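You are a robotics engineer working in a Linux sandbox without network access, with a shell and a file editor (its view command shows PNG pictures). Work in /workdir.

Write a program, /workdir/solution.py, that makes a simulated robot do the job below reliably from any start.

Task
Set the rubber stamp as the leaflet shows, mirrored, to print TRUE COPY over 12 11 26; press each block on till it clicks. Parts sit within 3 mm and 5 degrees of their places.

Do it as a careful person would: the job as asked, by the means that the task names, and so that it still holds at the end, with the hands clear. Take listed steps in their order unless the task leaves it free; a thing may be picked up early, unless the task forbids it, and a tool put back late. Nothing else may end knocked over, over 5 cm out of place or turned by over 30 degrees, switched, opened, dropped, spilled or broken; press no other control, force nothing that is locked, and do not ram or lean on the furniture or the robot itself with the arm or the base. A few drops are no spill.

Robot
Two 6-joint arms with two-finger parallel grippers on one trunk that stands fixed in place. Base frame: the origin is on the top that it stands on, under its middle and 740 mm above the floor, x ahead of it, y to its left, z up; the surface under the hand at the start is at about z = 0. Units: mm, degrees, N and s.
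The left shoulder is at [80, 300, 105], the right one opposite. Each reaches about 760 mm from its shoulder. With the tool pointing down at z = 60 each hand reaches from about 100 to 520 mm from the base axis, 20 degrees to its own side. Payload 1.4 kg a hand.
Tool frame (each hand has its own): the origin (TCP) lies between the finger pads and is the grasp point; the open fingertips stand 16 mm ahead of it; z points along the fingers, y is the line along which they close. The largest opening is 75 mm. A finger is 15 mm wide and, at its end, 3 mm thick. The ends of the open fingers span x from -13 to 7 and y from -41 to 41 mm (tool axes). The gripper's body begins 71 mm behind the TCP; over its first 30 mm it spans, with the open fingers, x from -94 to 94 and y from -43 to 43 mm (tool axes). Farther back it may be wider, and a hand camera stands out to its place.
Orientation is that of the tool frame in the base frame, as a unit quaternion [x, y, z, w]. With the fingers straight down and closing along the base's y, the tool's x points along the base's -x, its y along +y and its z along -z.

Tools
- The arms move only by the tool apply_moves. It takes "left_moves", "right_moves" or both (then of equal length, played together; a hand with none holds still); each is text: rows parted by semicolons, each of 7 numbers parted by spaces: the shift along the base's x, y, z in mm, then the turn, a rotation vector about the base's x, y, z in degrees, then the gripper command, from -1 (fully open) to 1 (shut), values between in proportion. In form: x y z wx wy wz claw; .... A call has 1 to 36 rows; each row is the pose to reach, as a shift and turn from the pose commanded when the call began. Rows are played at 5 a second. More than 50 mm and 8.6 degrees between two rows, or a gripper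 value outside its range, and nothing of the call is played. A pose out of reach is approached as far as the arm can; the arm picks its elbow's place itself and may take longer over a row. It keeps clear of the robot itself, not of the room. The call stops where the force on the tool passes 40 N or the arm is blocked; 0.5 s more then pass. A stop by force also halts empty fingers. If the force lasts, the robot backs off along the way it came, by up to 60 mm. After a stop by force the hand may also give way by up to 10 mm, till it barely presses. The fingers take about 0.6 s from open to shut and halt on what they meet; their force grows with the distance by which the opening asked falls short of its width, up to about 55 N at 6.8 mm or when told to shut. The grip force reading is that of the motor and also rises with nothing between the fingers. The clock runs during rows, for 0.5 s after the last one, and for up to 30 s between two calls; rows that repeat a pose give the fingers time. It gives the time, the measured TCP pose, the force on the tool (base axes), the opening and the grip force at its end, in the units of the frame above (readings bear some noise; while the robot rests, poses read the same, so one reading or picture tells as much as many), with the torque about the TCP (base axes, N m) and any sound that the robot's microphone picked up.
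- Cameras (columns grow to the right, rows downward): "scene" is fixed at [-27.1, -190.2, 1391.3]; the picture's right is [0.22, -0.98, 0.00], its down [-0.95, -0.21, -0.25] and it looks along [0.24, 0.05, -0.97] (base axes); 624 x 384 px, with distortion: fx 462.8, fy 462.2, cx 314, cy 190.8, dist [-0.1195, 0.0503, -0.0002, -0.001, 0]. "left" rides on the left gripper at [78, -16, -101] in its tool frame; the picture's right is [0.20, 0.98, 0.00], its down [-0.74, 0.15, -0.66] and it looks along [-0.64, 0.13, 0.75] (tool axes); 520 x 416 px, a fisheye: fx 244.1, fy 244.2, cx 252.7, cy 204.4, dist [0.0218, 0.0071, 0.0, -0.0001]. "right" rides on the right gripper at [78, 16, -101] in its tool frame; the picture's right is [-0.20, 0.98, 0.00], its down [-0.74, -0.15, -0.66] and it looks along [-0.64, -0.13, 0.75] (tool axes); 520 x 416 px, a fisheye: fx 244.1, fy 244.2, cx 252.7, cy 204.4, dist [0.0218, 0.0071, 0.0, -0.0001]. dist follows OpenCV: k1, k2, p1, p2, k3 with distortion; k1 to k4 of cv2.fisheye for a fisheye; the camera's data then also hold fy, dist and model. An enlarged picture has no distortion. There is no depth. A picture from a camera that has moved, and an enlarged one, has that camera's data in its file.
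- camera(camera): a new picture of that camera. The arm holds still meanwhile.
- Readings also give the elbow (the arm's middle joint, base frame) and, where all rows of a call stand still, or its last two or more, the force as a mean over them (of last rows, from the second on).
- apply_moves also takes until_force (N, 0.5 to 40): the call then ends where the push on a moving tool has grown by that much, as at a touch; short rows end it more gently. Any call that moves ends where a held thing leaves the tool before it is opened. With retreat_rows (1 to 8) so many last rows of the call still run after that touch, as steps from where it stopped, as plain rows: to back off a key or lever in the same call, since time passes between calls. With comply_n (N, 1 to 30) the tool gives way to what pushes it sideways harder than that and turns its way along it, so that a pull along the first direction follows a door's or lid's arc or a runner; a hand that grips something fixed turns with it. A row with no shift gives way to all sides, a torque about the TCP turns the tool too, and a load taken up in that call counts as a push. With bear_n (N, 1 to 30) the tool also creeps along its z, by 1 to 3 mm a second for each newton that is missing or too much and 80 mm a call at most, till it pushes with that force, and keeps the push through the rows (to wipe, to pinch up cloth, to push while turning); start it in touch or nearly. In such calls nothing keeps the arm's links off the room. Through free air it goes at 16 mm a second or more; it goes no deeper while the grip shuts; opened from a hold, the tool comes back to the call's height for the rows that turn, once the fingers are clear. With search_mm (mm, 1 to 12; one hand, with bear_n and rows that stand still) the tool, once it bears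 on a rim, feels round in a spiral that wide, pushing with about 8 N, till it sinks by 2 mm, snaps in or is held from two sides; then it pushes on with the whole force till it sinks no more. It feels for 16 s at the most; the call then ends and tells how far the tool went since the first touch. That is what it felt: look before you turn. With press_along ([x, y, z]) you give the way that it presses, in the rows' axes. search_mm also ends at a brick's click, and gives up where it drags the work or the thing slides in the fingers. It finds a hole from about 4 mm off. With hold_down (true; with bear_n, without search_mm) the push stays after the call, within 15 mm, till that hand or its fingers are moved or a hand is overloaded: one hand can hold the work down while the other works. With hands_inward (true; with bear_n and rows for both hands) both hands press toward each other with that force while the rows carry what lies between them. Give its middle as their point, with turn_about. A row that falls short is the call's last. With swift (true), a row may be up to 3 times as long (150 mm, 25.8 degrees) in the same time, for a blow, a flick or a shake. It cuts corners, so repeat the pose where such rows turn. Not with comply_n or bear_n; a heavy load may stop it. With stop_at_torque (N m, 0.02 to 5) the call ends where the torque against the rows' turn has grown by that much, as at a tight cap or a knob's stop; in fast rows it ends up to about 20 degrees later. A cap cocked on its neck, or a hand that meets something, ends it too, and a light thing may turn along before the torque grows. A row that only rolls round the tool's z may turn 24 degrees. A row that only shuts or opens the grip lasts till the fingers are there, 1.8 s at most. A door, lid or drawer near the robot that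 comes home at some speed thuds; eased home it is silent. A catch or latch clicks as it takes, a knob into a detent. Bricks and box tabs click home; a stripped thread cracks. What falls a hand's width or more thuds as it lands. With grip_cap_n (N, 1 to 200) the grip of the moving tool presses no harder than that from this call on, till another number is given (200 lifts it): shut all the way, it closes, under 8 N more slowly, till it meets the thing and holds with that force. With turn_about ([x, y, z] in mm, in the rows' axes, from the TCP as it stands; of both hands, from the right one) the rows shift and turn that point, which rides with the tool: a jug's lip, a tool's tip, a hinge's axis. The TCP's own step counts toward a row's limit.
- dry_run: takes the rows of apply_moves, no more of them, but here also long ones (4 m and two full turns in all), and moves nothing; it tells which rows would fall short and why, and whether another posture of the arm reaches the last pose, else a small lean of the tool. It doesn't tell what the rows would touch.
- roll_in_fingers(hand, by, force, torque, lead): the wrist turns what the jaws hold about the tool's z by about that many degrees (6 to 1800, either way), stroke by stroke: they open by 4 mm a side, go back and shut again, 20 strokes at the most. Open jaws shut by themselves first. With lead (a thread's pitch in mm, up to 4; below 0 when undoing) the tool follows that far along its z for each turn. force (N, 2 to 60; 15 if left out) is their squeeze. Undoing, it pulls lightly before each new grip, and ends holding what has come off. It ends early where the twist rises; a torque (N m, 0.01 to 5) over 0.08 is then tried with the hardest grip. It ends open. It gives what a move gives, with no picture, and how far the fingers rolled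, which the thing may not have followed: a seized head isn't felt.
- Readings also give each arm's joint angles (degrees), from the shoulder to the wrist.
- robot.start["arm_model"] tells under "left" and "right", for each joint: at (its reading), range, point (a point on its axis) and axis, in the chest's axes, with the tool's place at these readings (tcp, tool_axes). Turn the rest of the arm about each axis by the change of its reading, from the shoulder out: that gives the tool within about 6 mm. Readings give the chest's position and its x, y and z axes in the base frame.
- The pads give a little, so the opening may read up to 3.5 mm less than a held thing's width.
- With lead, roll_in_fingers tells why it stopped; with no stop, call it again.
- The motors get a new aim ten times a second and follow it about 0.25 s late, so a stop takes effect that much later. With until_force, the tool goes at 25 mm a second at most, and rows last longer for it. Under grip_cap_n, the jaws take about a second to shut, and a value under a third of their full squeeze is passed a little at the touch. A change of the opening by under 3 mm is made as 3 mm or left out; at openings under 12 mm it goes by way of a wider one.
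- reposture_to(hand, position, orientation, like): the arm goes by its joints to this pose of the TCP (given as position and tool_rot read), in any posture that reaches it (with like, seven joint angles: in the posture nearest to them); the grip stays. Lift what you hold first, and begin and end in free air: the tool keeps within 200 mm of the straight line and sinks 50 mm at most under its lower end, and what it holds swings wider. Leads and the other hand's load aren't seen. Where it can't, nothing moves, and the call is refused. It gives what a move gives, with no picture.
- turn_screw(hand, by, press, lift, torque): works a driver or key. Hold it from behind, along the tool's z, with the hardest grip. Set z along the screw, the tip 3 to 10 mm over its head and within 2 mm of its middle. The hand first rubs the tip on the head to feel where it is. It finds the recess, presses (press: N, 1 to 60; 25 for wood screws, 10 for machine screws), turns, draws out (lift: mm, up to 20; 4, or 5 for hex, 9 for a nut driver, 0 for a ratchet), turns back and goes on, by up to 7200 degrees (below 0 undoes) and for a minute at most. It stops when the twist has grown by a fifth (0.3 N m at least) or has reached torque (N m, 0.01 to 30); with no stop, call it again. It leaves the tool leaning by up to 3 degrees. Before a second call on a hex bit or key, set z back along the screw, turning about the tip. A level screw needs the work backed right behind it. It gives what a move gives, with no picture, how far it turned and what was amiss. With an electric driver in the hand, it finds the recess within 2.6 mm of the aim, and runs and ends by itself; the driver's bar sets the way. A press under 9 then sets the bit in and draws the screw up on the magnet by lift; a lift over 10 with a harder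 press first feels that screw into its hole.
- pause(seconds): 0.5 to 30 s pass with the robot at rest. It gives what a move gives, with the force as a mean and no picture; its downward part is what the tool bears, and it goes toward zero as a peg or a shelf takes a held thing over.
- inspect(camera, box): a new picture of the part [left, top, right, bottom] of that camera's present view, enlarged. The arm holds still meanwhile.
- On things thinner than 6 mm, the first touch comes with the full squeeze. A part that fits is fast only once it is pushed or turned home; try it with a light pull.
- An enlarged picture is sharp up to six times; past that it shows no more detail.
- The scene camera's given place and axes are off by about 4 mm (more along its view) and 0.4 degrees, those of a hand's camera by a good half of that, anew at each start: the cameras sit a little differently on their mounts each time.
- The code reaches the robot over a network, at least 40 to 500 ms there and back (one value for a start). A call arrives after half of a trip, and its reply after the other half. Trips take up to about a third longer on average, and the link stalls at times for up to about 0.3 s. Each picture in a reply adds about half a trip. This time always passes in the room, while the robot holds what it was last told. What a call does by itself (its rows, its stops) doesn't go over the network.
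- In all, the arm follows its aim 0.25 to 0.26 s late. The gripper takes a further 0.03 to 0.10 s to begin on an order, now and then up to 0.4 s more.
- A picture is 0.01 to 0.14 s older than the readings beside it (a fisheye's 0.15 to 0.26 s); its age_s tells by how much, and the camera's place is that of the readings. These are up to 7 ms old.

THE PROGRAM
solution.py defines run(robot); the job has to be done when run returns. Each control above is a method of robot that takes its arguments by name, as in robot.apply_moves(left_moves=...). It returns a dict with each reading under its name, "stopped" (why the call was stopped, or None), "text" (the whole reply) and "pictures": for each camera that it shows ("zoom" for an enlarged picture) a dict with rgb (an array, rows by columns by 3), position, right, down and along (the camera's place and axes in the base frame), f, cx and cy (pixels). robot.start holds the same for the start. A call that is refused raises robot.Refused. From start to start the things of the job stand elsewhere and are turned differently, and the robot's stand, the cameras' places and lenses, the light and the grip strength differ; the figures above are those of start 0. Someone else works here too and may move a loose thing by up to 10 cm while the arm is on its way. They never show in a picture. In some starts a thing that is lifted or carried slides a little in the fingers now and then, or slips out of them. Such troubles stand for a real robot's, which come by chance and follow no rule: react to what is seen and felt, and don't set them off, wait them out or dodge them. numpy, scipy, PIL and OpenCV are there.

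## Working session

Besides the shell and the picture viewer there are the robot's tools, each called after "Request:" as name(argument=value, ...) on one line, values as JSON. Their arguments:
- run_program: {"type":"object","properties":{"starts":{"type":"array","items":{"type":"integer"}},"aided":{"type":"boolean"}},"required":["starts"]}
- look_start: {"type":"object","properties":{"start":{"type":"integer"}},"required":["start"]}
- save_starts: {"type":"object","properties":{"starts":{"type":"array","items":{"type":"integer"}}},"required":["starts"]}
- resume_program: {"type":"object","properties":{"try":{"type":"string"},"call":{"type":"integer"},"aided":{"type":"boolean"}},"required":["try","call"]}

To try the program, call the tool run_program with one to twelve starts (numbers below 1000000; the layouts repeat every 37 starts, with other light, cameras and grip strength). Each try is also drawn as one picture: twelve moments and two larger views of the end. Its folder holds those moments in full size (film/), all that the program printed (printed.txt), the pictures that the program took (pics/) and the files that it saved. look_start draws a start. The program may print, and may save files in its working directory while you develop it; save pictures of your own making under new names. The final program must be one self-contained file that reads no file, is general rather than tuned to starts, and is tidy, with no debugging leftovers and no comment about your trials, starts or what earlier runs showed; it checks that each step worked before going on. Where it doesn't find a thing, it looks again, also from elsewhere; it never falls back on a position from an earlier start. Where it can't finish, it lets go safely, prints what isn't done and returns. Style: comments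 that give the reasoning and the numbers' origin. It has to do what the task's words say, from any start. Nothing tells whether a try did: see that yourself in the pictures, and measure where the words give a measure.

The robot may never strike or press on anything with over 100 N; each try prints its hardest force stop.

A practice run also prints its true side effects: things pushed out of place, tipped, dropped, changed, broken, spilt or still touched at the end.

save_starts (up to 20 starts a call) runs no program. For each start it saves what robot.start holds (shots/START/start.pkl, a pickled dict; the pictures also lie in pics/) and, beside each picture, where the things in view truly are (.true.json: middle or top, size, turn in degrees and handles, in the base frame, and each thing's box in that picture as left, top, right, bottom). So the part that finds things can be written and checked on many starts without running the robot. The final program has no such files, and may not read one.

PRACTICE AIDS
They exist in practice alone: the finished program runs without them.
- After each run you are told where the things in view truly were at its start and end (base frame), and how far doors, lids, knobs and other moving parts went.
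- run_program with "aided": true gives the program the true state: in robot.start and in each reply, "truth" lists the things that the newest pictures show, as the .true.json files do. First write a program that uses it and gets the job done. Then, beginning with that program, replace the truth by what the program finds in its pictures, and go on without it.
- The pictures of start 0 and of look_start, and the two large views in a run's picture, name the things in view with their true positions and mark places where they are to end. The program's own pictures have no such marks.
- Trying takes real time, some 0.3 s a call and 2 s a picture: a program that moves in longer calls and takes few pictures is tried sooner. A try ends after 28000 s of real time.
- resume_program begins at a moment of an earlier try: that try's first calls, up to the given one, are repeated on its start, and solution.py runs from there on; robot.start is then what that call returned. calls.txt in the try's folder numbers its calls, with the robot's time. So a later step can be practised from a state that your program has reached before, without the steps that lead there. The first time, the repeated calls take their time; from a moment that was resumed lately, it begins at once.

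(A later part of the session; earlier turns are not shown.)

```bash
cd /workdir; sed -n 545,1020p solution.py
```

```text
    studs = STUDS @ [1, 1j, 0]
    # Any two spots may be any two studs that lie far apart. As complex numbers, the ratio is scale and turn.
    i, j, k, m = grid(range(len(spots)), range(len(spots)), range(14), range(14)).astype(int).T
    ratio = (spots[i] - spots[j]) / (studs[k] - studs[m] + 1e-9)
    keep = (k < m) & (np.abs(studs[k] - studs[m]) > 70) & (np.abs(ratio * np.sign(ratio.real) - 1) < 0.35)
    if len(spots) < 8 or not keep.any():
        return None
    laid = spots[i[keep], None] + ratio[keep, None] * (studs - studs[k[keep], None])
    gaps = np.abs(laid[..., None] - spots)
    best, lens = (np.inf, None), np.array([[view.f, 0, view.centre[0]], [0, view.f, view.centre[1]], [0, 0, 1]])
    for trial in np.argsort(np.minimum(gaps.min(2), 6).sum(1))[:30]:
        gap, turned = gaps[trial], ratio[keep][trial].real < 0
        T = inv(view.camera) @ mount @ pose(spin(2, 180 * turned))
        for reach in (6, 4, 2.5):
            near = gap.min(1) < reach
            if near.sum() < 8:
                break
            _, turn, shift = cv2.solvePnP(STUDS[near] + top * UP, pixels[gap.argmin(1)[near]], lens, None,
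                                          cv2.Rodrigues(T[:3, :3].copy())[0], T[:3, 3:].copy(), True)
            T = pose(cv2.Rodrigues(turn)[0], shift[:, 0])
            gap = norm(view.pixels(place(view.camera @ T, STUDS + top * UP))[:, None] - pixels) / scale
        else:
            best = min(best, (np.minimum(gap.min(1), 2.5).sum(), view.camera @ T), key=lambda found: found[0])
    return best[1]


def block_boxes(T):
    """A block's body and its glyph, as boxes."""
    return [(T, BLOCK), (T @ pose(p=(0, 0, BLOCK[2])), np.array([5.8, 7.4, RELIEF]))]


def seat(index):
    """The pose, in the mount's frame, of a block that is home on its stud."""
    return pose(p=STUDS[index] + [0, 0, BLOCK[2]])


def fit_mount(view, mount, filled, sigma, span=0.0, boxes=()):
    """The mount's exact pose, from its free studs and from the blocks that sit on it."""
    eye = place(inv(mount), view.eye)
    boxes = [(inv(mount) @ T, half + 1.5) for T, half in boxes]
    edges = []
    for index, stud in enumerate(STUDS):
        if index in filled:
            edges.append(box_edges(BLOCK, BLOCK_ROUNDING, eye, seat(index)[:3, 3]))
            boxes += block_boxes(seat(index))
        else:
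            edges.append(box_edges(STUD, STUD_ROUNDING, eye, stud + [0, 0, STUD[2]], shiny=True))
    edges = np.concatenate(edges)
    edges = edges[~hidden(eye, edges[:, 0], boxes)]
    return fit_edges(view, mount, lambda T: edges, sigma, span)


def fit_block(view, expected, sigma, span=0.0, boxes=()):
    """A block's exact pose. The glyph and the given boxes may hide some of its edges."""
    def edges_at(T):
        edges = box_edges(BLOCK, BLOCK_ROUNDING, place(inv(T), view.eye))
        return edges[~hidden(view.eye, place(T, edges[:, 0]), block_boxes(T)[1:] + list(boxes))]
    return fit_edges(view, expected, edges_at, sigma, span)


def on_face(T, slide, turn, lift, tilt):
    """Sigmas for fit_block of a block that can slide and turn on a face, the one nearest to level in T."""
    normal = np.arange(3) == np.abs(T[2, :3]).argmax()
    return np.r_[np.where(normal, lift, slide), np.where(normal, turn, tilt)]


def block_mask(view, reddest=-0.22, dimmest=0.6):
    """Pixels that may belong to a block: cream or red, so neither table, wood nor anything dark."""
    cream = (view.greenness > reddest) & (view.warmth > -0.12) & (view.light > dimmest * view.table_light)
    red = cv2.dilate(view.red.astype(np.uint8), np.ones((5, 5))) > 0     # with its blurred rim
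    # Where wood meets table, their colours mix to a thin line of cream; opening takes that away.
    return cv2.morphologyEx(((cream | red) & ~view.table & ~view.covered).astype(np.uint8), cv2.MORPH_OPEN, np.ones((3, 3))) > 0


def find_blobs(view, free):
    """Patches of a block's size, among the free pixels, that hold a bright face and have table beside them.

    Gives their places and their pixels. Pale wood can pass for cream, so stricter limits are tried as well.
    """
    blobs, taken = [], np.zeros(free.shape, bool)
    for limits in ((-0.22, 0.6), (-0.12, 0.6), (-0.12, 1.35)):
        mask = block_mask(view, *limits) & free & ~taken
        count, labels, stats, middles = cv2.connectedComponentsWithStats(mask.astype(np.uint8), connectivity=4)
        for k in range(1, count):
            point = view.on_level(middles[k], 8)
            ray = unit(point - view.eye)
            # A block shows 270 to 480 mm2, by the side it is seen from; the picture's rim stretches it.
            area = stats[k, cv2.CC_STAT_AREA] / view.scale(point) ** 2 * (ray @ view.camera[:3, 2])
            if not 130 < area < 1000 or stats[k, 2:4].max() > 60 * view.scale(point) or ray[2] > -0.25:
                continue
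            pixels = labels == k
            ring = cv2.dilate(pixels.astype(np.uint8), np.ones((9, 9))).astype(bool) & ~pixels & ~view.covered
            if pixels[[0, -1]].any() or pixels[:, [0, -1]].any() or view.table[ring].sum() <= 0.25 * ring.sum():
                continue
            bright = np.percentile(view.light[pixels], 85) > 1.3 * np.median(view.light[ring & view.table])
            if bright or view.red[pixels].mean() > 0.03:
                taken |= pixels
                pair = area > 1.5 * 290 * (1.4 * norm(ray[:2]) - ray[2]) and view.scale(point) > 1.5
                blobs += [(view.on_level(np.argwhere(part).mean(0)[::-1], 8), part)
                          for part in (halves(pixels) if pair else [pixels])]
    return blobs


def halves(pixels):
    """A patch cut in two across its length."""
    spots = np.argwhere(pixels)
    length = np.linalg.eigh(np.cov(spots.T))[1][:, 1]
    beyond = (np.moveaxis(np.indices(pixels.shape), 0, -1) - spots.mean(0)) @ length > 0
    return pixels & beyond, pixels & ~beyond


def face_doubt(view, T, boxes=()):
    """How badly the picture contradicts which way a block faces: glyph red, socket hollow, other faces plain."""
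    scale, eye = view.scale(T[:3, 3]), place(inv(T), view.eye)
    red = view.red & view.outline(place(T, CORNERS * (BLOCK + 2.5)))
    glyph = view.outline(place(block_boxes(T)[1][0], CORNERS * block_boxes(T)[1][1]), 0.5 * scale)
    if eye[2] < BLOCK[2]:
        glyph &= ~view.outline(place(T, CORNERS * (BLOCK - 0.6)))
    doubt = min((red & ~glyph).sum() / scale ** 2 / 6, 1.0)
    across = grid([1], np.linspace(-1, 1, 12), np.linspace(-1, 1, 12))
    for axis in range(3):
        sense = np.sign(eye[axis])
        points = place(T, np.roll(across * [sense, 0.75, 0.75], axis, 1) * BLOCK)
        shown = view.shows(points) & ~hidden(view.eye, points, boxes)
        weight = ramp((abs(eye[axis]) - BLOCK[axis]) / norm(eye), 0.1, 0.25) * (shown.mean() > 0.6)
        if weight and axis == 2 and sense > 0:
            doubt += weight * (1 - ramp(view.sample(view.red, view.pixels(points[shown])).mean(), 0.03, 0.15))
        elif weight:
            # Shading changes evenly over a plain face; what is left over comes from a socket or a glyph.
            light = np.log(view.sample(view.light, view.pixels(points[shown])))
            terms = np.c_[across, across[:, 1:] ** 2][shown]
            rough = np.std(light - terms @ np.linalg.lstsq(terms, light, rcond=None)[0])
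            doubt += 0.7 * weight * abs(ramp(rough, 0.035, 0.075) - (axis == 2))    # plain 0.02, socket 0.12
    return doubt


def resting_block(view, pixels):
    """The pose of the block that a patch shows, on whichever face it rests; None if that is not plain."""
    rows, columns = np.nonzero(pixels)
    spots = np.stack([columns, rows], 1)
    middle = view.on_level(spots.mean(0), 8)
    cream = spots[view.greenness[rows, columns] > -0.22]
    if len(cream) < 30:
        return None
    # First the yaw of a like cube, from the outline's reach in 24 directions.
    ways = np.array(arc(0, 0, 1, 1, 0, 166) + arc(0, 0, 1, 1, 180, 346))
    cubes = flat(middle[0], middle[1], np.arange(0.0, 90, 3), 8.3)
    miss = (cream @ ways.T).max(0) - (view.pixels(place(cubes, CORNERS * 8.3)) @ ways.T).max(1)
    slide = miss @ np.linalg.pinv(ways).T
    cost = np.abs(miss - slide @ ways.T).mean(1)
    peaks = [k for k in np.argsort(cost) if cost[k] <= min(cost[k - 1], cost[(k + 1) % len(cost)])][:2]
    ranked = []
    for k, quarter, (axis, rest) in itertools.product(peaks, (0, 90), (
            (0, spin(1, -90)), (1, spin(0, 90)), (2, np.eye(3)))):
        centre = view.on_level(view.pixels(cubes[k, :3, 3]) + slide[k], BLOCK[axis])
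        for flip in (np.eye(3), spin(1 if axis == 1 else 0, 180)):
            R = cubes[k, :3, :3] @ spin(2, quarter) @ rest @ flip
            fit = fit_block(view, pose(R, centre + RELIEF * max(-R[2, 2], 0) * UP), on_face(R, 5, 8, 2, 1), 3.0)
            ranked.append((fit.support + fit.length / 150 - 0.5 * face_doubt(view, fit.T), fit))
    score, fit = max(ranked, key=lambda entry: entry[0])
    rival = max(other for other, each in ranked if each.T[:3, 2] @ fit.T[:3, 2] < 0.5)
    return fit if fit.support > 0.6 and score > max(rival + 0.12, 0.9) else None


def stray_block(view, point, boxes):
    """The pose of a block that lies near a point, turned any way and maybe against others; or None."""
    scale = view.scale(point)
    free = ~np.any([view.covered] + [view.outline(place(T, CORNERS * half)) for T, half in boxes if half is BLOCK], 0)
    slope = np.dstack(np.gradient(cv2.GaussianBlur(view.relief, (0, 0), 0.7 * scale))[::-1]) * np.float32(scale)
    inside = np.float32(free) * block_mask(view) * np.where(block_mask(view, dimmest=SHEEN) | (point[2] < PLATE_Z), 1, 0.4)
    # First a like cube is laid on the picture's edges. With its symmetry, 1500 turns come some 7 degrees apart.
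    cubes = pose(Rotation.random(1500, 0).as_matrix(), point)
    ribs = grid([-0.7, -0.25, 0.25, 0.7], [-1, 1], [-1, 1])
    ribs = np.concatenate([np.roll(ribs, k, 1) for k in range(3)])
    lengthwise = np.abs(ribs) < 1
    shown = (place(inv(cubes), view.eye)[:, None] * ribs * ~lengthwise > 8.3).any(2)
    uv, core = (view.pixels(place(cubes, points)) for points in (8.3 * ribs, 6 * CORNERS))
    across = unit(view.pixels(place(cubes, 8.3 * ribs + lengthwise)) - uv)[..., ::-1] * [1, -1]
    shifts = grid(range(-8, 9), range(-8, 9))
    scores = np.array([(ramp(np.abs((view.sample(slope, uv + by) * across).sum(2)), 0, 0.8) * shown).sum(1) / 36
                       + view.sample(inside, core + by).mean(1) for by in scale * shifts])
    ranked = []
    for k, order in itertools.product(np.argsort(-scores.max(0))[:12], itertools.permutations(range(3))):
        R = cubes[k, :3, :3][:, order]
        T = pose(R * np.linalg.det(R), point + view.camera[:3, :2] @ shifts[scores[:, k].argmax()])
        T = min(T, T @ pose(spin(0, 180)), key=lambda each: face_doubt(view, each, boxes))
        fit = fit_block(view, T, (5, 5, 5, 8, 8, 8), 2.0, boxes)
        ranked.append((fit.support + fit.length / 150 - 0.3 * face_doubt(view, fit.T, boxes), fit))
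    score, fit = max(ranked, key=lambda entry: entry[0])
    filled = block_mask(view)[view.outline(place(fit.T, CORNERS * BLOCK))].sum() / scale ** 2
    return fit if fit.support > 0.6 and score > 1.1 and filled > 200 else None     # blocks score 1.4, clutter 0.9


def find_on_mount(view, mount, filled, boxes):
    """The place of a loose block on the mount: a cream patch that is no stud or set block, and fits. Or None."""
    scale = view.scale(mount[:3, 3])
    mask = block_mask(view, -0.15, SHEEN) & view.outline(place(mount, grid([-80, 80], [-38, 38], [0, 18])))
    for index, stud in enumerate(STUDS):
        mask &= ~view.outline(place(mount, stud + (CORNERS + UP) * (BLOCK if index in filled else STUD)), scale)
    share = cv2.GaussianBlur(mask.astype(np.float32), (0, 0), 6 * scale)
    for _ in range(3):
        if share.max() < 0.25:      # a block gives 0.7, less what is masked of it
            break
        pixel = np.unravel_index(share.argmax(), share.shape)[::-1]
        point = view.on_level(pixel, PLATE_Z + 11)
        if stray_block(view, point, boxes):
            return point
        cv2.circle(share, np.array(pixel).tolist(), int(20 * scale), 0, -1)
    return None


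def read_glyph(view, T):
    """The glyph on a block that faces the camera, and its pose the right way round; or None."""
    eye = place(inv(T), view.eye)
    if unit(eye)[2] < 0.45:
        return None
    fine, half = 5, 11                  # cells to the mm, and half the side of the patch compared
    across = np.arange(-half * fine, half * fine) / fine
    spots = grid(across, across, [BLOCK[2] + RELIEF])[:, [1, 0, 2]]
    seen = view.sample(ramp(-view.greenness, 0.3, 0.7), view.pixels(place(T, spots))).reshape(len(across), -1)
    seen = cv2.GaussianBlur(seen, (0, 0), 1.5)
    scores = {}
    for (name, strokes), sense in itertools.product(GLYPHS.items(), (1, -1)):
        drawn = np.zeros(seen.shape, np.uint8)
        for depth in np.linspace(0, RELIEF, 5):     # the raised glyph shows its flanks too
            lines = [((np.array(s) * [-sense, sense] + eye[:2] / eye[2] * depth + half) * fine * 16).astype(np.int32)
                     for s in strokes]
            cv2.polylines(drawn, lines, False, 1, int(STROKE * fine), shift=4)
        drawn = cv2.GaussianBlur(drawn.astype(np.float32), (0, 0), 1.5)[fine:-fine, fine:-fine]
        scores[name, sense] = cv2.matchTemplate(seen, drawn, cv2.TM_CCOEFF_NORMED).max()
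    ranked = sorted(scores, key=scores.get, reverse=True)
    (name, sense), rival = ranked[0], next(key for key in ranked[1:] if ranked[0][0] + key[0] != 'OO')
    if scores[name, sense] < 0.8 or scores[name, sense] - scores[rival] < 0.02:
        return None
    return name, T if sense == 1 or name == 'O' else T @ pose(spin(2, 180))


def shows_type(view, mount, index):
    """Whether a place shows its glyph, the right way round and within a millimetre of where a seated block has it."""
    home = mount @ seat(index)
    reading = read_glyph(view, home)
    return reading is not None and reading[0] == PLACES[index][0] and apart(reading[1], home)[1] < 90


def find_fingertip(view, tip, root):
    """The pixel of a dark finger's far end, looked for near the point tip; root lies on the finger."""
    scale, at = view.scale(tip), view.pixels(tip)
    way = unit(at - view.pixels(root))
    across = np.arange(-9, 9, 0.1) * scale
    patch = at + grid(across, across).reshape(len(across), -1, 2) @ np.array([way, way[::-1] * [1, -1]])
    if not view.inside(patch).all():
        return None
    colour = np.dstack([np.log(view.sample(view.light, patch)), 2 * view.sample(view.greenness, patch)])
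    first = colour[:15].reshape(-1, 2)
    finger = np.median(first[np.argsort(first.sum(1))[:len(first) // 8]], 0)
    unlike = np.maximum(colour - finger, 0).sum(2)
    behind = np.median(unlike[-30:])
    _, labels = cv2.connectedComponents((unlike < 0.5 * min(behind, 1.2)).astype(np.uint8))
    row = labels[5][labels[5] > 0]
    if behind < 0.4 or not len(row):
        return None
    rows, columns = np.nonzero(labels == np.bincount(row).argmax())
    end = rows > rows.max() - 15        # the last 1.5 mm
    if rows.max() > len(across) - 10 or not 100 < end.sum() < 700:
        return None
    return patch[rows[end], columns[end]].mean(0)




# ------------------------------------------------------------------------------------------------
# The robot's shape, as balls (x, y, z, radius), and what it may bump into
# ------------------------------------------------------------------------------------------------

TIP = np.array([-1.0, 0.0, 16.0])       # the middle of the fingers' ends, in the tool's frame
# A finger is a wedge-shaped plate; x, z and half its thickness there, measured in pictures.
FINGER = np.array([(3.5, 14.5, 1.5), (-1, 14.5, 1.5), (-5.5, 14.5, 1.5), (4.5, 8, 2.5), (-3, 8, 2.5),
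                   (-10.5, 7, 2.5), (3.5, 0, 3.5), (-6, 0, 3.5), (-15.5, -1.5, 3.5), (0.5, -15, 6.5),
                   (-12, -15, 6.5), (-25, -18, 6.5), (-3, -31, 10), (-21, -32, 10), (-39, -36, 10),
                   (-5, -50, 12), (-32, -52, 12), (-58, -52, 12), (-82, -59, 12)])
# The fingers' rail, the gripper's motor, and the camera on its stalk (right hand).
PALM = np.array([(x, y, -70, 11) for x in (-84, -44, -2) for y in (-33, 0, 33)]
                + [(-44, 0, -100, 32), (-44, 0, -130, 32), (15, 5, -110, 22), (52, 10, -112, 18), (88, 16, -106, 20)])
# Along the chain from shoulder (0) to the wrist's motor (4): place and radius.
LIMBS = np.array([(0, 48), (0.25, 38), (0.5, 38), (0.75, 38), (1, 48), (1.25, 45), (1.5, 36), (1.75, 34),
                  (2, 38), (2.5, 36), (3, 35), (4, 35)])
# The mast between the arms, with its foot and its head.
MAST = np.array([(2, 0, z, 52) for z in (8, 40)] + [(8 - 170 * t, 0, 60 + 487 * t, 27) for t in np.linspace(0, 1, 16)]
                + [(-115, y, 665, 70) for y in (-45, 0, 45)])
# The column under each arm, and the thin plate that it stands on (pose, half sizes).
COLUMNS = np.array([(60, y, z, 37) for y in (-300, 300) for z in (8, 35, 62)])
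FEET = [(flat(60, y, 0), np.array([36.0, 100.0, 3.0])) for y in (-300, 300)]
WALL = 190.0        # it stands at least this far behind the leaflet's middle
WALL_SKEW = 0.2     # and may run so much askew to the leaflet, either way


def finger_balls(width):
    x, z, r = FINGER.T
    return np.concatenate([np.stack([x, sense * (width / 2 + r), z, r], 1) for sense in (1, -1)])


def hand_balls(side, width):
    return np.concatenate([finger_balls(width), PALM * [1, SIDES[side], 1, 1]])


def box_distance(points, T, half):
    d = np.abs((points - T[:3, 3]) @ T[:3, :3]) - half
    return norm(np.maximum(d, 0)) + np.minimum(d.max(-1), 0)


def ball_distance(points, centres, radii):
    square = (points ** 2).sum(-1)[..., None] - 2 * points @ centres.T + (centres ** 2).sum(-1)
    return (np.sqrt(np.maximum(square, 0)) - radii).min(-1)


def mast_distance(points):
    foot = np.hypot(np.maximum(norm(points[..., :2]) - 46, 0), np.maximum(points[..., 2] - 44, 0))
    clamp = box_distance(points, flat(-7, 0, 0), np.array([28, 20, 93.0]))
    return np.minimum.reduce([foot, clamp, ball_distance(points, MAST[2:, :3], MAST[2:, 3])])


def guard_distance(points):
    """From the zones round the arms' feet and the mast that the robot keeps its arms out of (found with dry_run)."""
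    x, y, z = np.moveaxis(points, -1, 0)
    feet = np.sqrt((x - 60) ** 2 + np.maximum(np.abs(np.abs(y) - 300) - 70, 0) ** 2 + (z - 37) ** 2) - 48
    return np.minimum(feet, mast_distance(points) - 8)


class Block:
    """What is known of a loose block. Till it has been seen from near, only its place counts."""

    def __init__(self, point, seen_from):
        self.T = flat(point[0], point[1], 0, point[2])
        self.seen_from = seen_from      # the camera's distance when its place was taken
        self.known = False              # its turn has been measured since it last moved
        self.fresh = False              # and nothing has gone wrong with it since
        self.real = False               # it has once been measured, so it is no mere patch of like colour
        self.stray = False              # it leans, touches another or is on the stand
        self.glyph = None
        self.failures = self.carries = 0
        self.tried = []                 # poses of the tool with which a step has failed

    @property
    def bother(self):
        """How much chance should have a say in what is tried next, from 0 to 3."""
        return min(self.failures + self.carries // 3, 3)

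    @property
    def at(self):
        return self.T[:3, 3]

    @property
    def upright(self):
        return self.known and not self.stray and self.T[2, 2] > 0.95

    @property
    def level(self):
        """Its pose if it were turned about its middle till the lowest face is level."""
        k = np.abs(self.T[2, :3]).argmax()
        return pose(turn_onto(self.T[:3, k] * np.sign(self.T[2, k]), UP) @ self.T[:3, :3], self.at)


class Room:
    """Where things are, and how far a shape stays from them."""

    def __init__(self):
        self.mount = self.leaflet = None
        self.blocks = []
        self.filled = set()     # the places that have their block

    def stand_boxes(self):
        """The board, and the cradle with the mount in it."""
        if self.mount is None:
            return []
        foot = shifted(self.mount, -PLATE_Z * UP)
        return [(foot, BOARD), (foot, np.r_[CRADLE, PLATE_Z])]

    def type_boxes(self):
        """The free studs and the blocks that are set."""
        return [(self.mount @ seat(k), BLOCK + RELIEF * UP) if k in self.filled
                else (self.mount @ pose(p=STUDS[k]), STUD * [1, 1, 2]) for k in range(len(PLACES))]

    def screens(self, block):
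        """The boxes that may hide a part of a loose block."""
        poses = [b.T for b in self.blocks if b is not block] + [self.mount @ seat(k) for k in self.filled]
        return [box for T in poses for box in block_boxes(T)] + self.stand_boxes()

    def leaflet_distance(self, points):
        x, y, z = np.moveaxis(place(inv(self.leaflet), points), -1, 0)
        front = (z - 1.963 * (y + 96)) * 0.454      # the sheet rises at 63 degrees
        roots = place(inv(self.leaflet), ARM_ROOT * [[1, 1, 1], [1, -1, 1]])    # the wall leaves these 150 mm
        skew = np.clip((WALL - 150 - roots[:, 1]) / (np.abs(roots[:, 0]) + 1), 0, WALL_SKEW).min()
        return np.minimum(np.maximum.reduce([np.abs(x) - 210, front, z - 265, -96 - y]), WALL - skew * np.abs(x) - y)

    def distance(self, points, without=None, reach=40.0):
        """From each point to the nearest thing, less a margin for the doubt about that thing's place.

        Small things farther off than reach are left out, to save time.
        """
        shape, points = points.shape[:-1], points.reshape(-1, 3)
        d = np.minimum(mast_distance(points), ball_distance(points, COLUMNS[:, :3], COLUMNS[:, 3])) - 3
        d = np.minimum(d, points[:, 2] - 1)
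        if self.leaflet is not None:
            d = np.minimum(d, self.leaflet_distance(points) - 15)
        boxes = [(*box, 3) for box in self.stand_boxes()] + [(*box, 0) for box in FEET]
        boxes += [(b.T, BLOCK + 1, 2) if b.known else (b.T, np.array([14, 14, 10.0]), 4)
                  for b in self.blocks if b is not without]
        if self.mount is not None:
            boxes += [(*box, 1) for box in self.type_boxes()]
        for T, half, margin in boxes:
            near = np.nonzero(((points - T[:3, 3]) ** 2).sum(1) < (norm(half) + margin + reach) ** 2)[0]
            d[near] = np.minimum(d[near], box_distance(points[near], T, half) - margin)
        return d.reshape(shape)


def draw_balls(view, centres, radii, grow):
    """Mask of a row of balls, each joined to the next."""
    rims = centres[:, None] + (radii[:, None, None] + grow) * unit(grid(*[[-1, 0, 1]] * 3))
    return np.any([view.outline(rims[k:k + 2].reshape(-1, 3)) for k in range(max(len(rims) - 1, 1))], 0)


def draw_hand(view, side, T, width, grow):
    """Mask of a hand. Its own camera sees only the fingers and their rail."""
    balls = hand_balls(side, width)
    rims = place(T, balls[:, :3])[:, None] + (balls[:, 3, None, None] + grow) * unit(grid(*[[-1, 0, 1]] * 3))
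    n = len(FINGER)
    # A finger's outline is hollow, so it is drawn in stretches between its rows of three balls.
    parts = [rims[first + k:first + k + 7 - (k < 12)] for first in (0, n) for k in range(0, 13, 3)]
    parts.append(rims[2 * n:] if norm(view.eye - T[:3, 3]) > 160 else rims[2 * n:2 * n + 9])
    return np.any([view.outline(part.reshape(-1, 3)) for part in parts], 0)


# ------------------------------------------------------------------------------------------------
# Calibration
# ------------------------------------------------------------------------------------------------

class Trouble(Exception):
    """A step did not work out; the message says which."""


class Calibration:
    """A Kalman filter for what separates the readings from the truth.

    For each arm: six joint offsets, the sag of joints 2 to 5 for 300 mm of lever, the shift and turn
    of the camera on its mount, and the shift and tilt of the arm's foot. Last come the mount's x, y
    and yaw, which tie the arms together.
    """
    # Usual values and spreads, from fitting this model to pictures of things in known places.
    USUAL = [0] * 6 + [0.4, 0.3, 0.9, 0.3] + [0] * 9 + [0, -0.85]
    SPREAD = [0.6, 0.7, 0.7, 2.5, 2.5, 2.5] + [0.5] * 4 + [2.2, 2.2, 3.5, 0.3, 0.3, 0.3] + [1, 1, 1.5, 0.4, 0.4]
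    FIRST = {'right': 0, 'left': len(USUAL)}

    def __init__(self):
        self.x = np.array(2 * self.USUAL + [0, 0, 0.0])
        self.P = np.diag(np.square(2 * self.SPREAD + [40, 40, 10.0]))

    def guess_mount(self, T):
        self.x[-3:] = T[0, 3], T[1, 3], yaw_of(T)
        self.P[-3:] = self.P[:, -3:] = 0
        self.P[-3:, -3:] = np.diag(np.square([40, 40, 10.0]))

    def loosen_mount(self):
        """The mount has a millimetre of play in its cradle."""
        self.P[-3:, -3:] += np.diag(np.square([0.4, 0.4, 0.2]))

    def mount(self):
        return flat(*self.x[-3:], PLATE_Z)

    def camera_error(self, side):
        return nudge(self.x[self.FIRST[side]:][10:16])

    def joint_error(self, side, q):
        """True less read joint angles."""
        x = self.x[self.FIRST[side]:]
        return x[:6] + np.r_[0, x[6:10], 0] * levers(q)
```

```bash
cd /workdir; sed -n 1021,1480p solution.py
```

```text
    def foot(self, side, home):
        """The error of the arm's foot. The readings are zeroed so that the hand's place is true at home."""
        x = self.x[self.FIRST[side]:]
        tilt = rot([x[19], x[20], 0])
        read, true = forward(side, [home, home + self.joint_error(side, home)])[:, :3, 3]
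        return pose(tilt, read - tilt @ true + x[16:19])

    def learn(self, side, miss, covariance):
        """Changes the estimate so that miss() comes near zero. An unlikely measurement is left out."""
        first = self.FIRST[side]
        self.P[first:first + 6, first:first + 6] += np.eye(6) * 0.03 ** 2   # lets it follow the posture
        before = self.x.copy()
        for _ in range(3):
            r = miss()
            J = np.zeros((len(r), len(self.x)))
            for k in [*range(first, first + len(self.USUAL)), -3, -2, -1]:
                self.x[k] += 0.01
                J[:, k] = (miss() - r) / 0.01
                self.x[k] -= 0.01
            weight = np.linalg.inv(J @ self.P @ J.T + covariance)
            surprise = r + J @ (before - self.x)
            self.x = before - self.P @ J.T @ weight @ surprise
        if surprise @ weight @ surprise > 25 + 2 * len(r):
            self.x = before
            return False
        self.P = self.P - self.P @ J.T @ weight @ J @ self.P
        self.P = (self.P + self.P.T) / 2
        return True


# ------------------------------------------------------------------------------------------------
# One arm with its camera. Joint angles are as the robot reads them; poses are true ones unless named read.
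# ------------------------------------------------------------------------------------------------

WIDE_OPEN = 75.0
OPEN = 35.0         # leaves 8 mm on each side of a block, and keeps the fingers off the other row
REST = np.array([0, -30, 95, 80, 90, 0.0])      # drawn back over its own foot, the hand 270 mm up
GRIP_FORCE = 35.0
HOVER = 32.0        # height over a grip from which it is looked at; a held block clears the others there
# Degrees by which friction holds a joint behind its command, and how that grows with 300 mm of lever.
DRAG = np.array([0.28, 0.33, 0.5, 0.42, 0.45, 0.42])
DRAG_BY_LOAD = np.array([0, 0.45, 0, 0, 0, 0])
# The joints act as springs of 80 and 10 N m to the radian (force readings against lag); here in N mm a degree.
STIFFNESS = 1000 * np.radians([80, 80, 80, 10, 10, 10])
SHOULDER, WRIST = np.array([0, 1, 0, 0, 0, 0]), np.array([0, 0, 0, 1, 1, 0])


def hand(tip, heading, lean):
    """Tool poses with the fingers' ends at tip and the camera on the side of heading.

    A positive lean lowers the camera, a negative one the far end of the fingers' rail.
    """
    R = spin(2, heading) @ spin(1, lean) @ np.diag([1.0, -1.0, -1.0])
    return pose(R, tip - R @ TIP)


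class Arm:
    def __init__(self, robot, side, calibration, room):
        self.robot, self.side, self.calibration, self.room = robot, side, calibration, room
        self.other = None
        self.opening = OPEN             # as ordered
        self.load = None                # the block in the fingers
        self.held = None                # its pose in the camera's frame
        self.origin = None              # the tool's pose where it was taken
        self.clicked = False            # it has clicked home
        self.in_step = True             # self.aim is known to be what the robot counts its rows from
        self.way_back = None            # joint angles from just before it was held back, while it is so
        self.lens = robot.start['pictures'][side]
        self.take(robot.start)
        self.home = self.aim = self.q
        self.drag = DRAG.copy()
        self.given_eye = inv(self.read) @ camera_pose(self.lens)

    def take(self, reply):
        side = self.side
        self.read = pose(Rotation.from_quat(reply[side + '_tool_rot']).as_matrix(), reply[side + '_position'])
        # The angles come rounded to 0.1 degrees, worth 0.7 mm at the hand; its position refines them.
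        q = np.delete(reply[side + '_joint angles'], 2)
        J = jacobian(side, q)
        self.q = q + J.T @ np.linalg.solve(J @ J.T + 4 * np.eye(3), (self.read - forward(side, q))[:3, 3])
        self.width = reply[side + '_width']
        self.listen(reply)

    def listen(self, reply):
        self.clicked |= self.load is not None and any(word in str(reply.get('heard')) for word in ('snap', 'click'))

    @property
    def T(self):
        return self.forward(self.q)

    @property
    def eye(self):
        return self.given_eye @ self.calibration.camera_error(self.side)

    @property
    def grip(self):
        """The tool's pose in the frame of the held block."""
        return inv(self.eye @ self.held)

    @property
    def carried(self):
        """The held block's pose."""
        return self.T @ self.eye @ self.held

    @property
    def root(self):
        return ARM_ROOT * [1, SIDES[self.side], 1]

    @property
    def resting(self):
        return np.abs(self.q - REST).max() < 5

    def error(self, q):
        return self.calibration.joint_error(self.side, q)

    def forward(self, q):
        return self.calibration.foot(self.side, self.home) @ forward(self.side, q + self.error(q))

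    def inverse(self, T):
        true = inverse(self.side, inv(self.calibration.foot(self.side, self.home)) @ T)
        return true - self.error(true - self.error(true))

    def joint_room(self, q):
        return np.minimum(joint_room(q), joint_room(q + self.error(q)))

    def read_balls(self, q, width=OPEN):
        """Centres and radii: first the limbs, then the hand."""
        T, joints = chain(self.side, q)
        shares = np.maximum(1 - np.abs(LIMBS[:, :1] - np.arange(5)), 0)
        own = hand_balls(self.side, width)
        return np.concatenate([shares @ joints, place(T, own[:, :3])], -2), np.r_[LIMBS[:, 1], own[:, 3]]

    def balls(self, q, width=OPEN):
        centres, radii = self.read_balls(q + self.error(q), width)
        return place(self.calibration.foot(self.side, self.home), centres), radii

    def guard_clearance(self, q):
        """How far the robot's own guard, which goes by the readings, is from holding the arm back."""
        centres, radii = self.read_balls(q)
        radii[[len(LIMBS) - 1, -1]] = 44, 11    # it makes more of the wrist's motor and less of the camera
        # The first two balls sit on the arm's own foot; from the tenth on they can fold against the upper arm.
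        folded = (norm(centres[:, 9:, None] - centres[:, None, :4]) - radii[:4]).min(-1) - 8
        return np.minimum((guard_distance(centres[:, 2:]) - radii[2:]).min(1), (folded - radii[9:]).min(1))

    def clearance(self, q, without=None, loaded=False):
        """The least distance of arm, hand and load from everything else, for rows of joint angles.

        The other arm counts as at rest, for that is where it goes before this one moves.
        """
        centres, radii = self.balls(q)
        if loaded:
            centres = np.concatenate([centres, place(self.forward(q), TIP + 2 * UP)[:, None]], 1)
            radii = np.r_[radii, 12.0]
        # The guard wants up to 35 mm more between the arms than these balls do.
        d = np.minimum(self.room.distance(centres[:, 2:], without, 75),
                       ball_distance(centres[:, 2:], *self.other.balls(REST)) - 35)
        return np.minimum((d - radii[2:]).min(1), self.guard_clearance(q))

    # Moving

    @property
    def lead(self):
        """By how much each joint's command is ahead of its reading."""
        return self.aim - self.q

    def play(self, aims, **options):
        """One call that commands these rows of joint angles."""
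        way = [self.aim]
        # The last row is given twice, so that the arm is at rest before any picture is exposed.
        for aim in np.clip([*aims, aims[-1]], JOINT_MIN, JOINT_MAX):
            if np.any(np.greater(apart(*forward(self.side, [way[-1], aim])), (48, 8.3))):    # too much for one row
                way.append((way[-1] + aim) / 2)
            way.append(aim)
        aims = way[1:]
        before, claw = forward(self.side, self.aim), 1 - 2 * self.opening / WIDE_OPEN
        rows = [[*(T - before)[:3, 3], *rotvec(T[:3, :3] @ before[:3, :3].T), claw] for T in forward(self.side, aims)]
        text = '; '.join(' '.join(f'{value:.3f}' for value in row) for row in rows)
        try:
            reply = self.robot.apply_moves(**{self.side + '_moves': text}, **options)
        except self.robot.Refused as refusal:
            self.in_step = False
            raise Trouble(f'a move of the {self.side} arm was refused: {refusal}')
        way, self.aim = np.array([self.q, *aims]), aims[-1]
        for arm in (self, self.other):
            arm.take(reply)
            # After a stop both arms go on from about where they are, and so does one that could not follow.
            if reply['stopped'] or arm.side + ' hand out of reach' in reply['text']:
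                arm.aim, arm.in_step = arm.q, False
        if self.side + ' hand out of reach' not in reply['text']:
            self.way_back = None
        elif self.way_back is None:
            self.way_back = way[max(norm(way - self.q).argmin() - 2, 0)]
        if reply['stopped']:
            raise Trouble(f'the {self.side} arm {reply["stopped"]}')

    def ease(self, *aims):
        """Takes the command through these joint angles in small steps."""
        self.play([row for a, b in zip([self.aim, *aims], aims)
                   for row in np.linspace(a, b, int(np.abs(b - a).sum() / 4) + 2)[1:]])

    def reposture(self, q):
        """Goes by the joints to angles that are near by. Tells whether the robot did."""
        T = forward(self.side, q)
        try:
            reply = self.robot.reposture_to(
                hand=self.side, position=T[:3, 3].tolist(), like=np.insert(q, 2, 0).tolist(),
                orientation=Rotation.from_matrix(T[:3, :3]).as_quat().tolist())
        except self.robot.Refused as refusal:
            return False
        self.take(reply)
        self.in_step = not reply.get('stopped') and np.abs(self.q - q).max() < 4
        self.aim = q if self.in_step else self.q
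        return self.in_step

    def fall_in_step(self):
        """Rows count from the robot's last command. If that is in doubt, this sets it anew (in free air)."""
        if not self.in_step and not self.among_things():
            self.reposture(self.q)

    def get_clear(self):
        """Lifts the hand from among the things. At a joint's end or at the guard, rows may not move it at all."""
        if self.way_back is not None:
            for q in (self.way_back, self.lifted(self.q, 10), self.lifted(self.q, HOVER, 15)):
                if self.reposture(np.clip(q, JOINT_MIN + 3, JOINT_MAX - 3)):
                    break
            self.way_back = None
        for _ in range(2):
            if self.among_things():
                self.rise()
        self.fall_in_step()

    def among_things(self):
        return self.room.distance(place(self.T, TIP[None]))[0] < 18

    def friction(self, q):
        return self.drag + DRAG_BY_LOAD * np.abs(levers(q))

    def go_through(self, rows):
        """Plays rows of joint angles. Each joint's command runs ahead by what its friction will keep back."""
        lead, before, run, aims = self.lead, self.q, np.zeros(6), []
        for q in rows:
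            move = q - before
            needed = np.sign(move) * self.friction(q)
            # Too small a lead is made up at once. A larger one has shown itself needed, and only fades.
            short = (needed - lead) * move > 0
            lead = lead + (needed - lead) * np.where(short, ramp(np.abs(move), 0.02, 0.12), ramp(np.abs(move), 0, 5))
            run = np.where(run * move > 0, run, 0) + move
            aims.append(q + lead)
            before = q
        self.play(aims)
        if apart(self.T, self.forward(rows[-1]))[0] > 25:
            self.in_step = False
            raise Trouble(f'the {self.side} arm fell short of its aim')
        if self.in_step and np.abs(self.q - rows[-1]).max() < 1.5:
            self.drag += 0.15 * np.where(np.abs(run) > 4, self.lead * np.sign(run) - self.friction(self.q), 0)

    def follow(self, path, steps):
        """Plays a finely spaced path of joint angles, with rows so many mm apart at each of its points."""
        poses = forward(self.side, path)
        shifts = norm(np.diff(poses[:, :3, 3], axis=0))
        turns = norm(rotvec(poses[1:, :3, :3] @ np.swapaxes(poses[:-1, :3, :3], 1, 2)))
        # A row may have 50 mm and 8.6 degrees; what is left over here is room for the leads.
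        effort = np.maximum.reduce([shifts / steps[1:], turns / 5.5, np.abs(np.diff(path, axis=0)).max(1) / 7])
        done = np.r_[0, np.cumsum(effort + 1e-9)]
        marks = np.linspace(0, done[-1], int(done[-1]) + 2)[1:]
        rows = np.stack([np.interp(marks, done, joint) for joint in path.T], 1)
        for part in np.array_split(rows, len(rows) // 30 + 1):
            self.go_through(part)

    def slide(self, *goals, step=12.0):
        """Straight lines through the given poses."""
        poses, start = [self.T], self.T
        for goal in goals:
            turn = rotvec(goal[:3, :3] @ start[:3, :3].T)
            shares = np.linspace(0, 1, int(norm(goal[:3, 3] - start[:3, 3]) / 4 + norm(turn)) + 2)[1:, None]
            poses += list(pose(rot(shares * turn) @ start[:3, :3], start[:3, 3] + shares * (goal - start)[:3, 3]))
            start = goal
        path = self.inverse(np.array(poses))
        if self.joint_room(path[-1]) < -1 or np.isnan(path).any():
            raise Trouble(f'a pose is out of the {self.side} arm\'s reach')
        self.follow(path, np.full(len(path), step))

    def settle(self, point, aim, within, joints=1):
        """Friction leaves the hand 1 to 4 mm off. This brings a point of it nearer to an aim (x, y and maybe z).

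        joints: ones for those that may turn.
        """
        for attempt in range(4):
            miss = aim - place(self.T, point)[:len(aim)]
            if not within < norm(miss) < 8 or attempt == 3:     # more than 8 mm is not friction's doing
                return norm(miss)
            move = np.linalg.pinv(jacobian(self.side, self.q, point)[:len(aim)] * joints) @ miss
            # A joint under its whole lead creeps on when others move, so the first try slackens them all.
            lead = np.maximum(self.lead * np.sign(move) * (attempt > 0), 0.6 * self.friction(self.q))
            self.ease(self.q + move + np.where(np.abs(move) > 0.04, np.sign(move) * lead, self.lead / 3))

    def dip(self, depth):
        """Lowers or raises the hand by the shoulder alone, while friction holds the other joints still.

        The shoulder is as high as the mount, so there this moves the fingers straight down or up.
        """
        turn = -depth / jacobian(self.side, self.q, TIP)[2, 1]
        self.ease(*(self.q + SHOULDER * (share * turn + np.sign(turn) * self.friction(self.q)) for share in (0.5, 1)))

    def bear(self, point, force):
        """Presses straight down at a point of the tool: each joint is led by just the torque that this takes."""
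        self.ease(self.q - np.degrees(force * jacobian(self.side, self.q, point)[2]) / STIFFNESS)

    def lifted(self, q, up, out=0, spare=4):
        """Joint angles with the hand higher up and farther out, and so many degrees to spare in each joint."""
        T = self.forward(q)
        angles = self.inverse(shifted(T, up * UP + out * unit((T[:3, 3] - self.root) * [1, 1, 0])))
        # Where the wrist cannot keep the hand's lean, the shoulder swings the whole arm up.
        return angles if self.joint_room(angles) > spare else q + [0, (out - up) / 6, -out / 4, 0, 0, 0]

    def rise(self, height=HOVER):
        self.follow(np.linspace(self.q, self.lifted(self.q, height, spare=0), 12), np.full(12, 12.0))

    def escapes(self, q):
        """Ways out from among the things, as lists of joint angles: up, up and outward, or drawn back."""
        ways = [[self.lifted(q, up)] for up in (0, 30, 70, 120, 180)]
        ways += [[self.lifted(q, 20), self.lifted(q, up, out)] for up, out in ((50, 60), (110, 130), (100, -70))]
        return ways + [[self.lifted(q, up), np.r_[q[0], shoulder, REST[2:5], q[5]]]
                       for up, shoulder in ((40, -30), (120, -10))]

    def route(self, start, goal, loaded):
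        """A clear way between joint angles, as short as may be, and how long its rows may be; or None."""
        ways = [np.array([start, *a, *b[::-1], goal]) for a in self.escapes(start) for b in self.escapes(goal)]
        best, widest = None, -99
        for corners in sorted(ways, key=lambda way: norm(np.diff(way, axis=0) * [5, 5, 4, 2, 2, 1]).sum()):
            if self.joint_room(corners).min() < min(3, self.joint_room(corners[[0, -1]]).min() - 0.1):
                continue
            path = np.concatenate([np.linspace(a, b, int(np.abs(b - a).max() / 2) + 2)
                                   for a, b in zip(corners, corners[1:])])
            room = self.clearance(path, loaded=loaded)
            gone = np.r_[0, np.cumsum(norm(np.diff(forward(self.side, path)[:, :3, 3], axis=0)))]
            # 12 mm cover the lag of a moving arm; near its ends the way may be as tight as they are.
            need = np.minimum(12, np.minimum(room[0] + 0.1 * gone, room[-1] + 0.1 * (gone[-1] - gone)) - 2)
            spare = (room - need).min()
            if spare > widest and room.min() > min(room[0], room[-1], 4) - 2:
                steps = np.clip(np.minimum(10 + room, 12 + 0.6 * np.minimum(gone, gone[-1] - gone)), 12, 34)
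                best, widest = (path, steps), spare
            if widest >= 0:
                break
        return best

    def travel(self, goal):
        """Goes to joint angles by a clear way, once the other arm has drawn back."""
        if goal is not REST:
            self.other.travel(REST)
        elif self.resting:
            return
        way = self.route(self.q, goal, self.load is not None)
        if way is None:
            raise Trouble(f'there is no clear way for the {self.side} arm')
        self.fall_in_step()
        self.follow(*way)
        self.fall_in_step()

    def fingers(self, opening):
        self.opening = opening
        self.play([self.aim] * 2, grip_cap_n=GRIP_FORCE)

    # Seeing

    def picture(self, box):
        reply = self.robot.inspect(camera=self.side, box=[int(round(edge)) for edge in box])
        self.listen(reply)
        picture = reply['pictures']['zoom']
        view = View(picture, np.eye(4))
        view.in_eye = inv(self.read @ self.given_eye) @ camera_pose(picture)
        view.camera = self.T @ self.eye @ view.in_eye
        self.cover(view, 1 + 2 * math.sqrt(np.diag(self.calibration.P)[Calibration.FIRST[self.side] + 10]))
        return view

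    def cover(self, view, grow):
        """Marks the robot in a view of this arm's camera."""
        centres, radii = self.other.balls(self.other.q)
        view.covered = (draw_hand(view, self.side, self.T, self.width, grow)
                        | draw_balls(view, centres[:len(LIMBS)], radii[:len(LIMBS)], 10)
                        | draw_hand(view, self.other.side, self.other.T, self.other.width, 15))

    def zoom(self, points):
        """An enlarged picture that takes in these points."""
        pixels = lens_pixels(self.lens, place(inv(self.T @ self.eye), points))
        size = np.array(self.lens['rgb'].shape[1::-1])
        half = np.clip(np.ptp(pixels, axis=0).max() / 2 + 4, 44, 160)       # 44: enlarged six times
        middle = np.clip((pixels.min(0) + pixels.max(0)) / 2, half, size - half)
        return self.picture([*(middle - half), *(middle + half)])

    def learn(self, view, fit, miss, rows):
        """Lets a fit correct the calibration and the view; gives the fit's corrected pose."""
        seen = view.in_eye @ inv(view.camera) @ fit.T
        # The model of the joints leaves about 0.8 mm and 0.3 degrees unexplained.
        covariance = fit.covariance + np.diag(np.square([0.8, 0.8, 0.8, 0.3, 0.3, 0.3]))
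        agreed = self.calibration.learn(self.side, lambda: miss(self.T @ self.eye @ seen), covariance[np.ix_(rows, rows)])
        view.camera = self.T @ self.eye @ view.in_eye
        self.room.mount = self.calibration.mount()
        return self.T @ self.eye @ seen, agreed

    def learn_mount(self, view, fit):
        return self.learn(view, fit, lambda T: twist(inv(self.calibration.mount()) @ T), range(6))

    def learn_table(self, view, fit):
        """A block that lies on the table tells the camera's height and lean."""
        up = np.abs(fit.T[2, :3]).argmax()
        i, j = (up + 1) % 3, (up + 2) % 3
        sense = np.sign(fit.T[2, up])

        def miss(T):
            return sense * np.array([T[2, 3] - BLOCK[up], math.degrees(T[2, j]), -math.degrees(T[2, i])])
        return self.learn(view, fit, miss, [up, 3 + i, 3 + j])[0]

    def learn_fingertips(self):
        """The open fingers' ends tell where the camera sits on the hand. Gives how many were found."""
        tips = np.array([(3.9, sense * (self.width / 2 + 1.2), 16.4) for sense in (1, -1)])
        view = self.zoom(place(self.T, (tips[:, None] + 12 * CORNERS).reshape(-1, 3)))
        found = 0
        for tip in tips:
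            pixel = find_fingertip(view, place(self.T, tip), place(self.T, tip * [1, 1.04, 0]))
            if pixel is not None:
                def miss():
                    view.camera = self.eye @ view.in_eye
                    return (view.pixels(tip) - pixel) / view.scale(tip)
                found += self.calibration.learn(self.side, miss, np.eye(2) * 0.4 ** 2)
                view.camera = self.T @ self.eye @ view.in_eye
        return found


# ------------------------------------------------------------------------------------------------
# Choosing grips, places to put a block down, and places to look from
# ------------------------------------------------------------------------------------------------

HEADINGS = np.arange(0.0, 360, 15)
# Near the table the camera allows a lean of 49 degrees and the fingers' rail one of -36.
TIP_LEANS = (43, 38, 33, -32, -28, -23)
# A block stands up by itself from any tilt below atan(7.3 / 9) = 39 degrees.
LET_GO_TILTS = (16, 22, 28)
CHANCE = np.random.default_rng(0)


def block_width(T):
    """How far apart the fingers are when they touch a block that has this pose in the tool's frame."""
    return 2 * np.abs(T[1, :3]) @ (BLOCK + RELIEF / 2 * UP)


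def squared(T):
    """A block's pose in the tool's frame once the fingers have turned it square and pushed it to their middle."""
    k = np.abs(T[1, :3]).argmax()
    R = turn_onto(T[:3, k] * np.sign(T[1, k]), [0, 1, 0]) @ T[:3, :3]
    return pose(R, (T[0, 3], -RELIEF / 2 * R[1, 2], T[2, 3]))


class Grip:
    """A way to hold a block: the arm, the tool's pose in the block's frame, and the block's width."""

    def __init__(self, arm, T, heading=0.0, lean=0.0):
        self.arm, self.T, self.heading, self.lean = arm, T, heading, lean
        self.room = 0.0
        self.width = block_width(inv(T))
```

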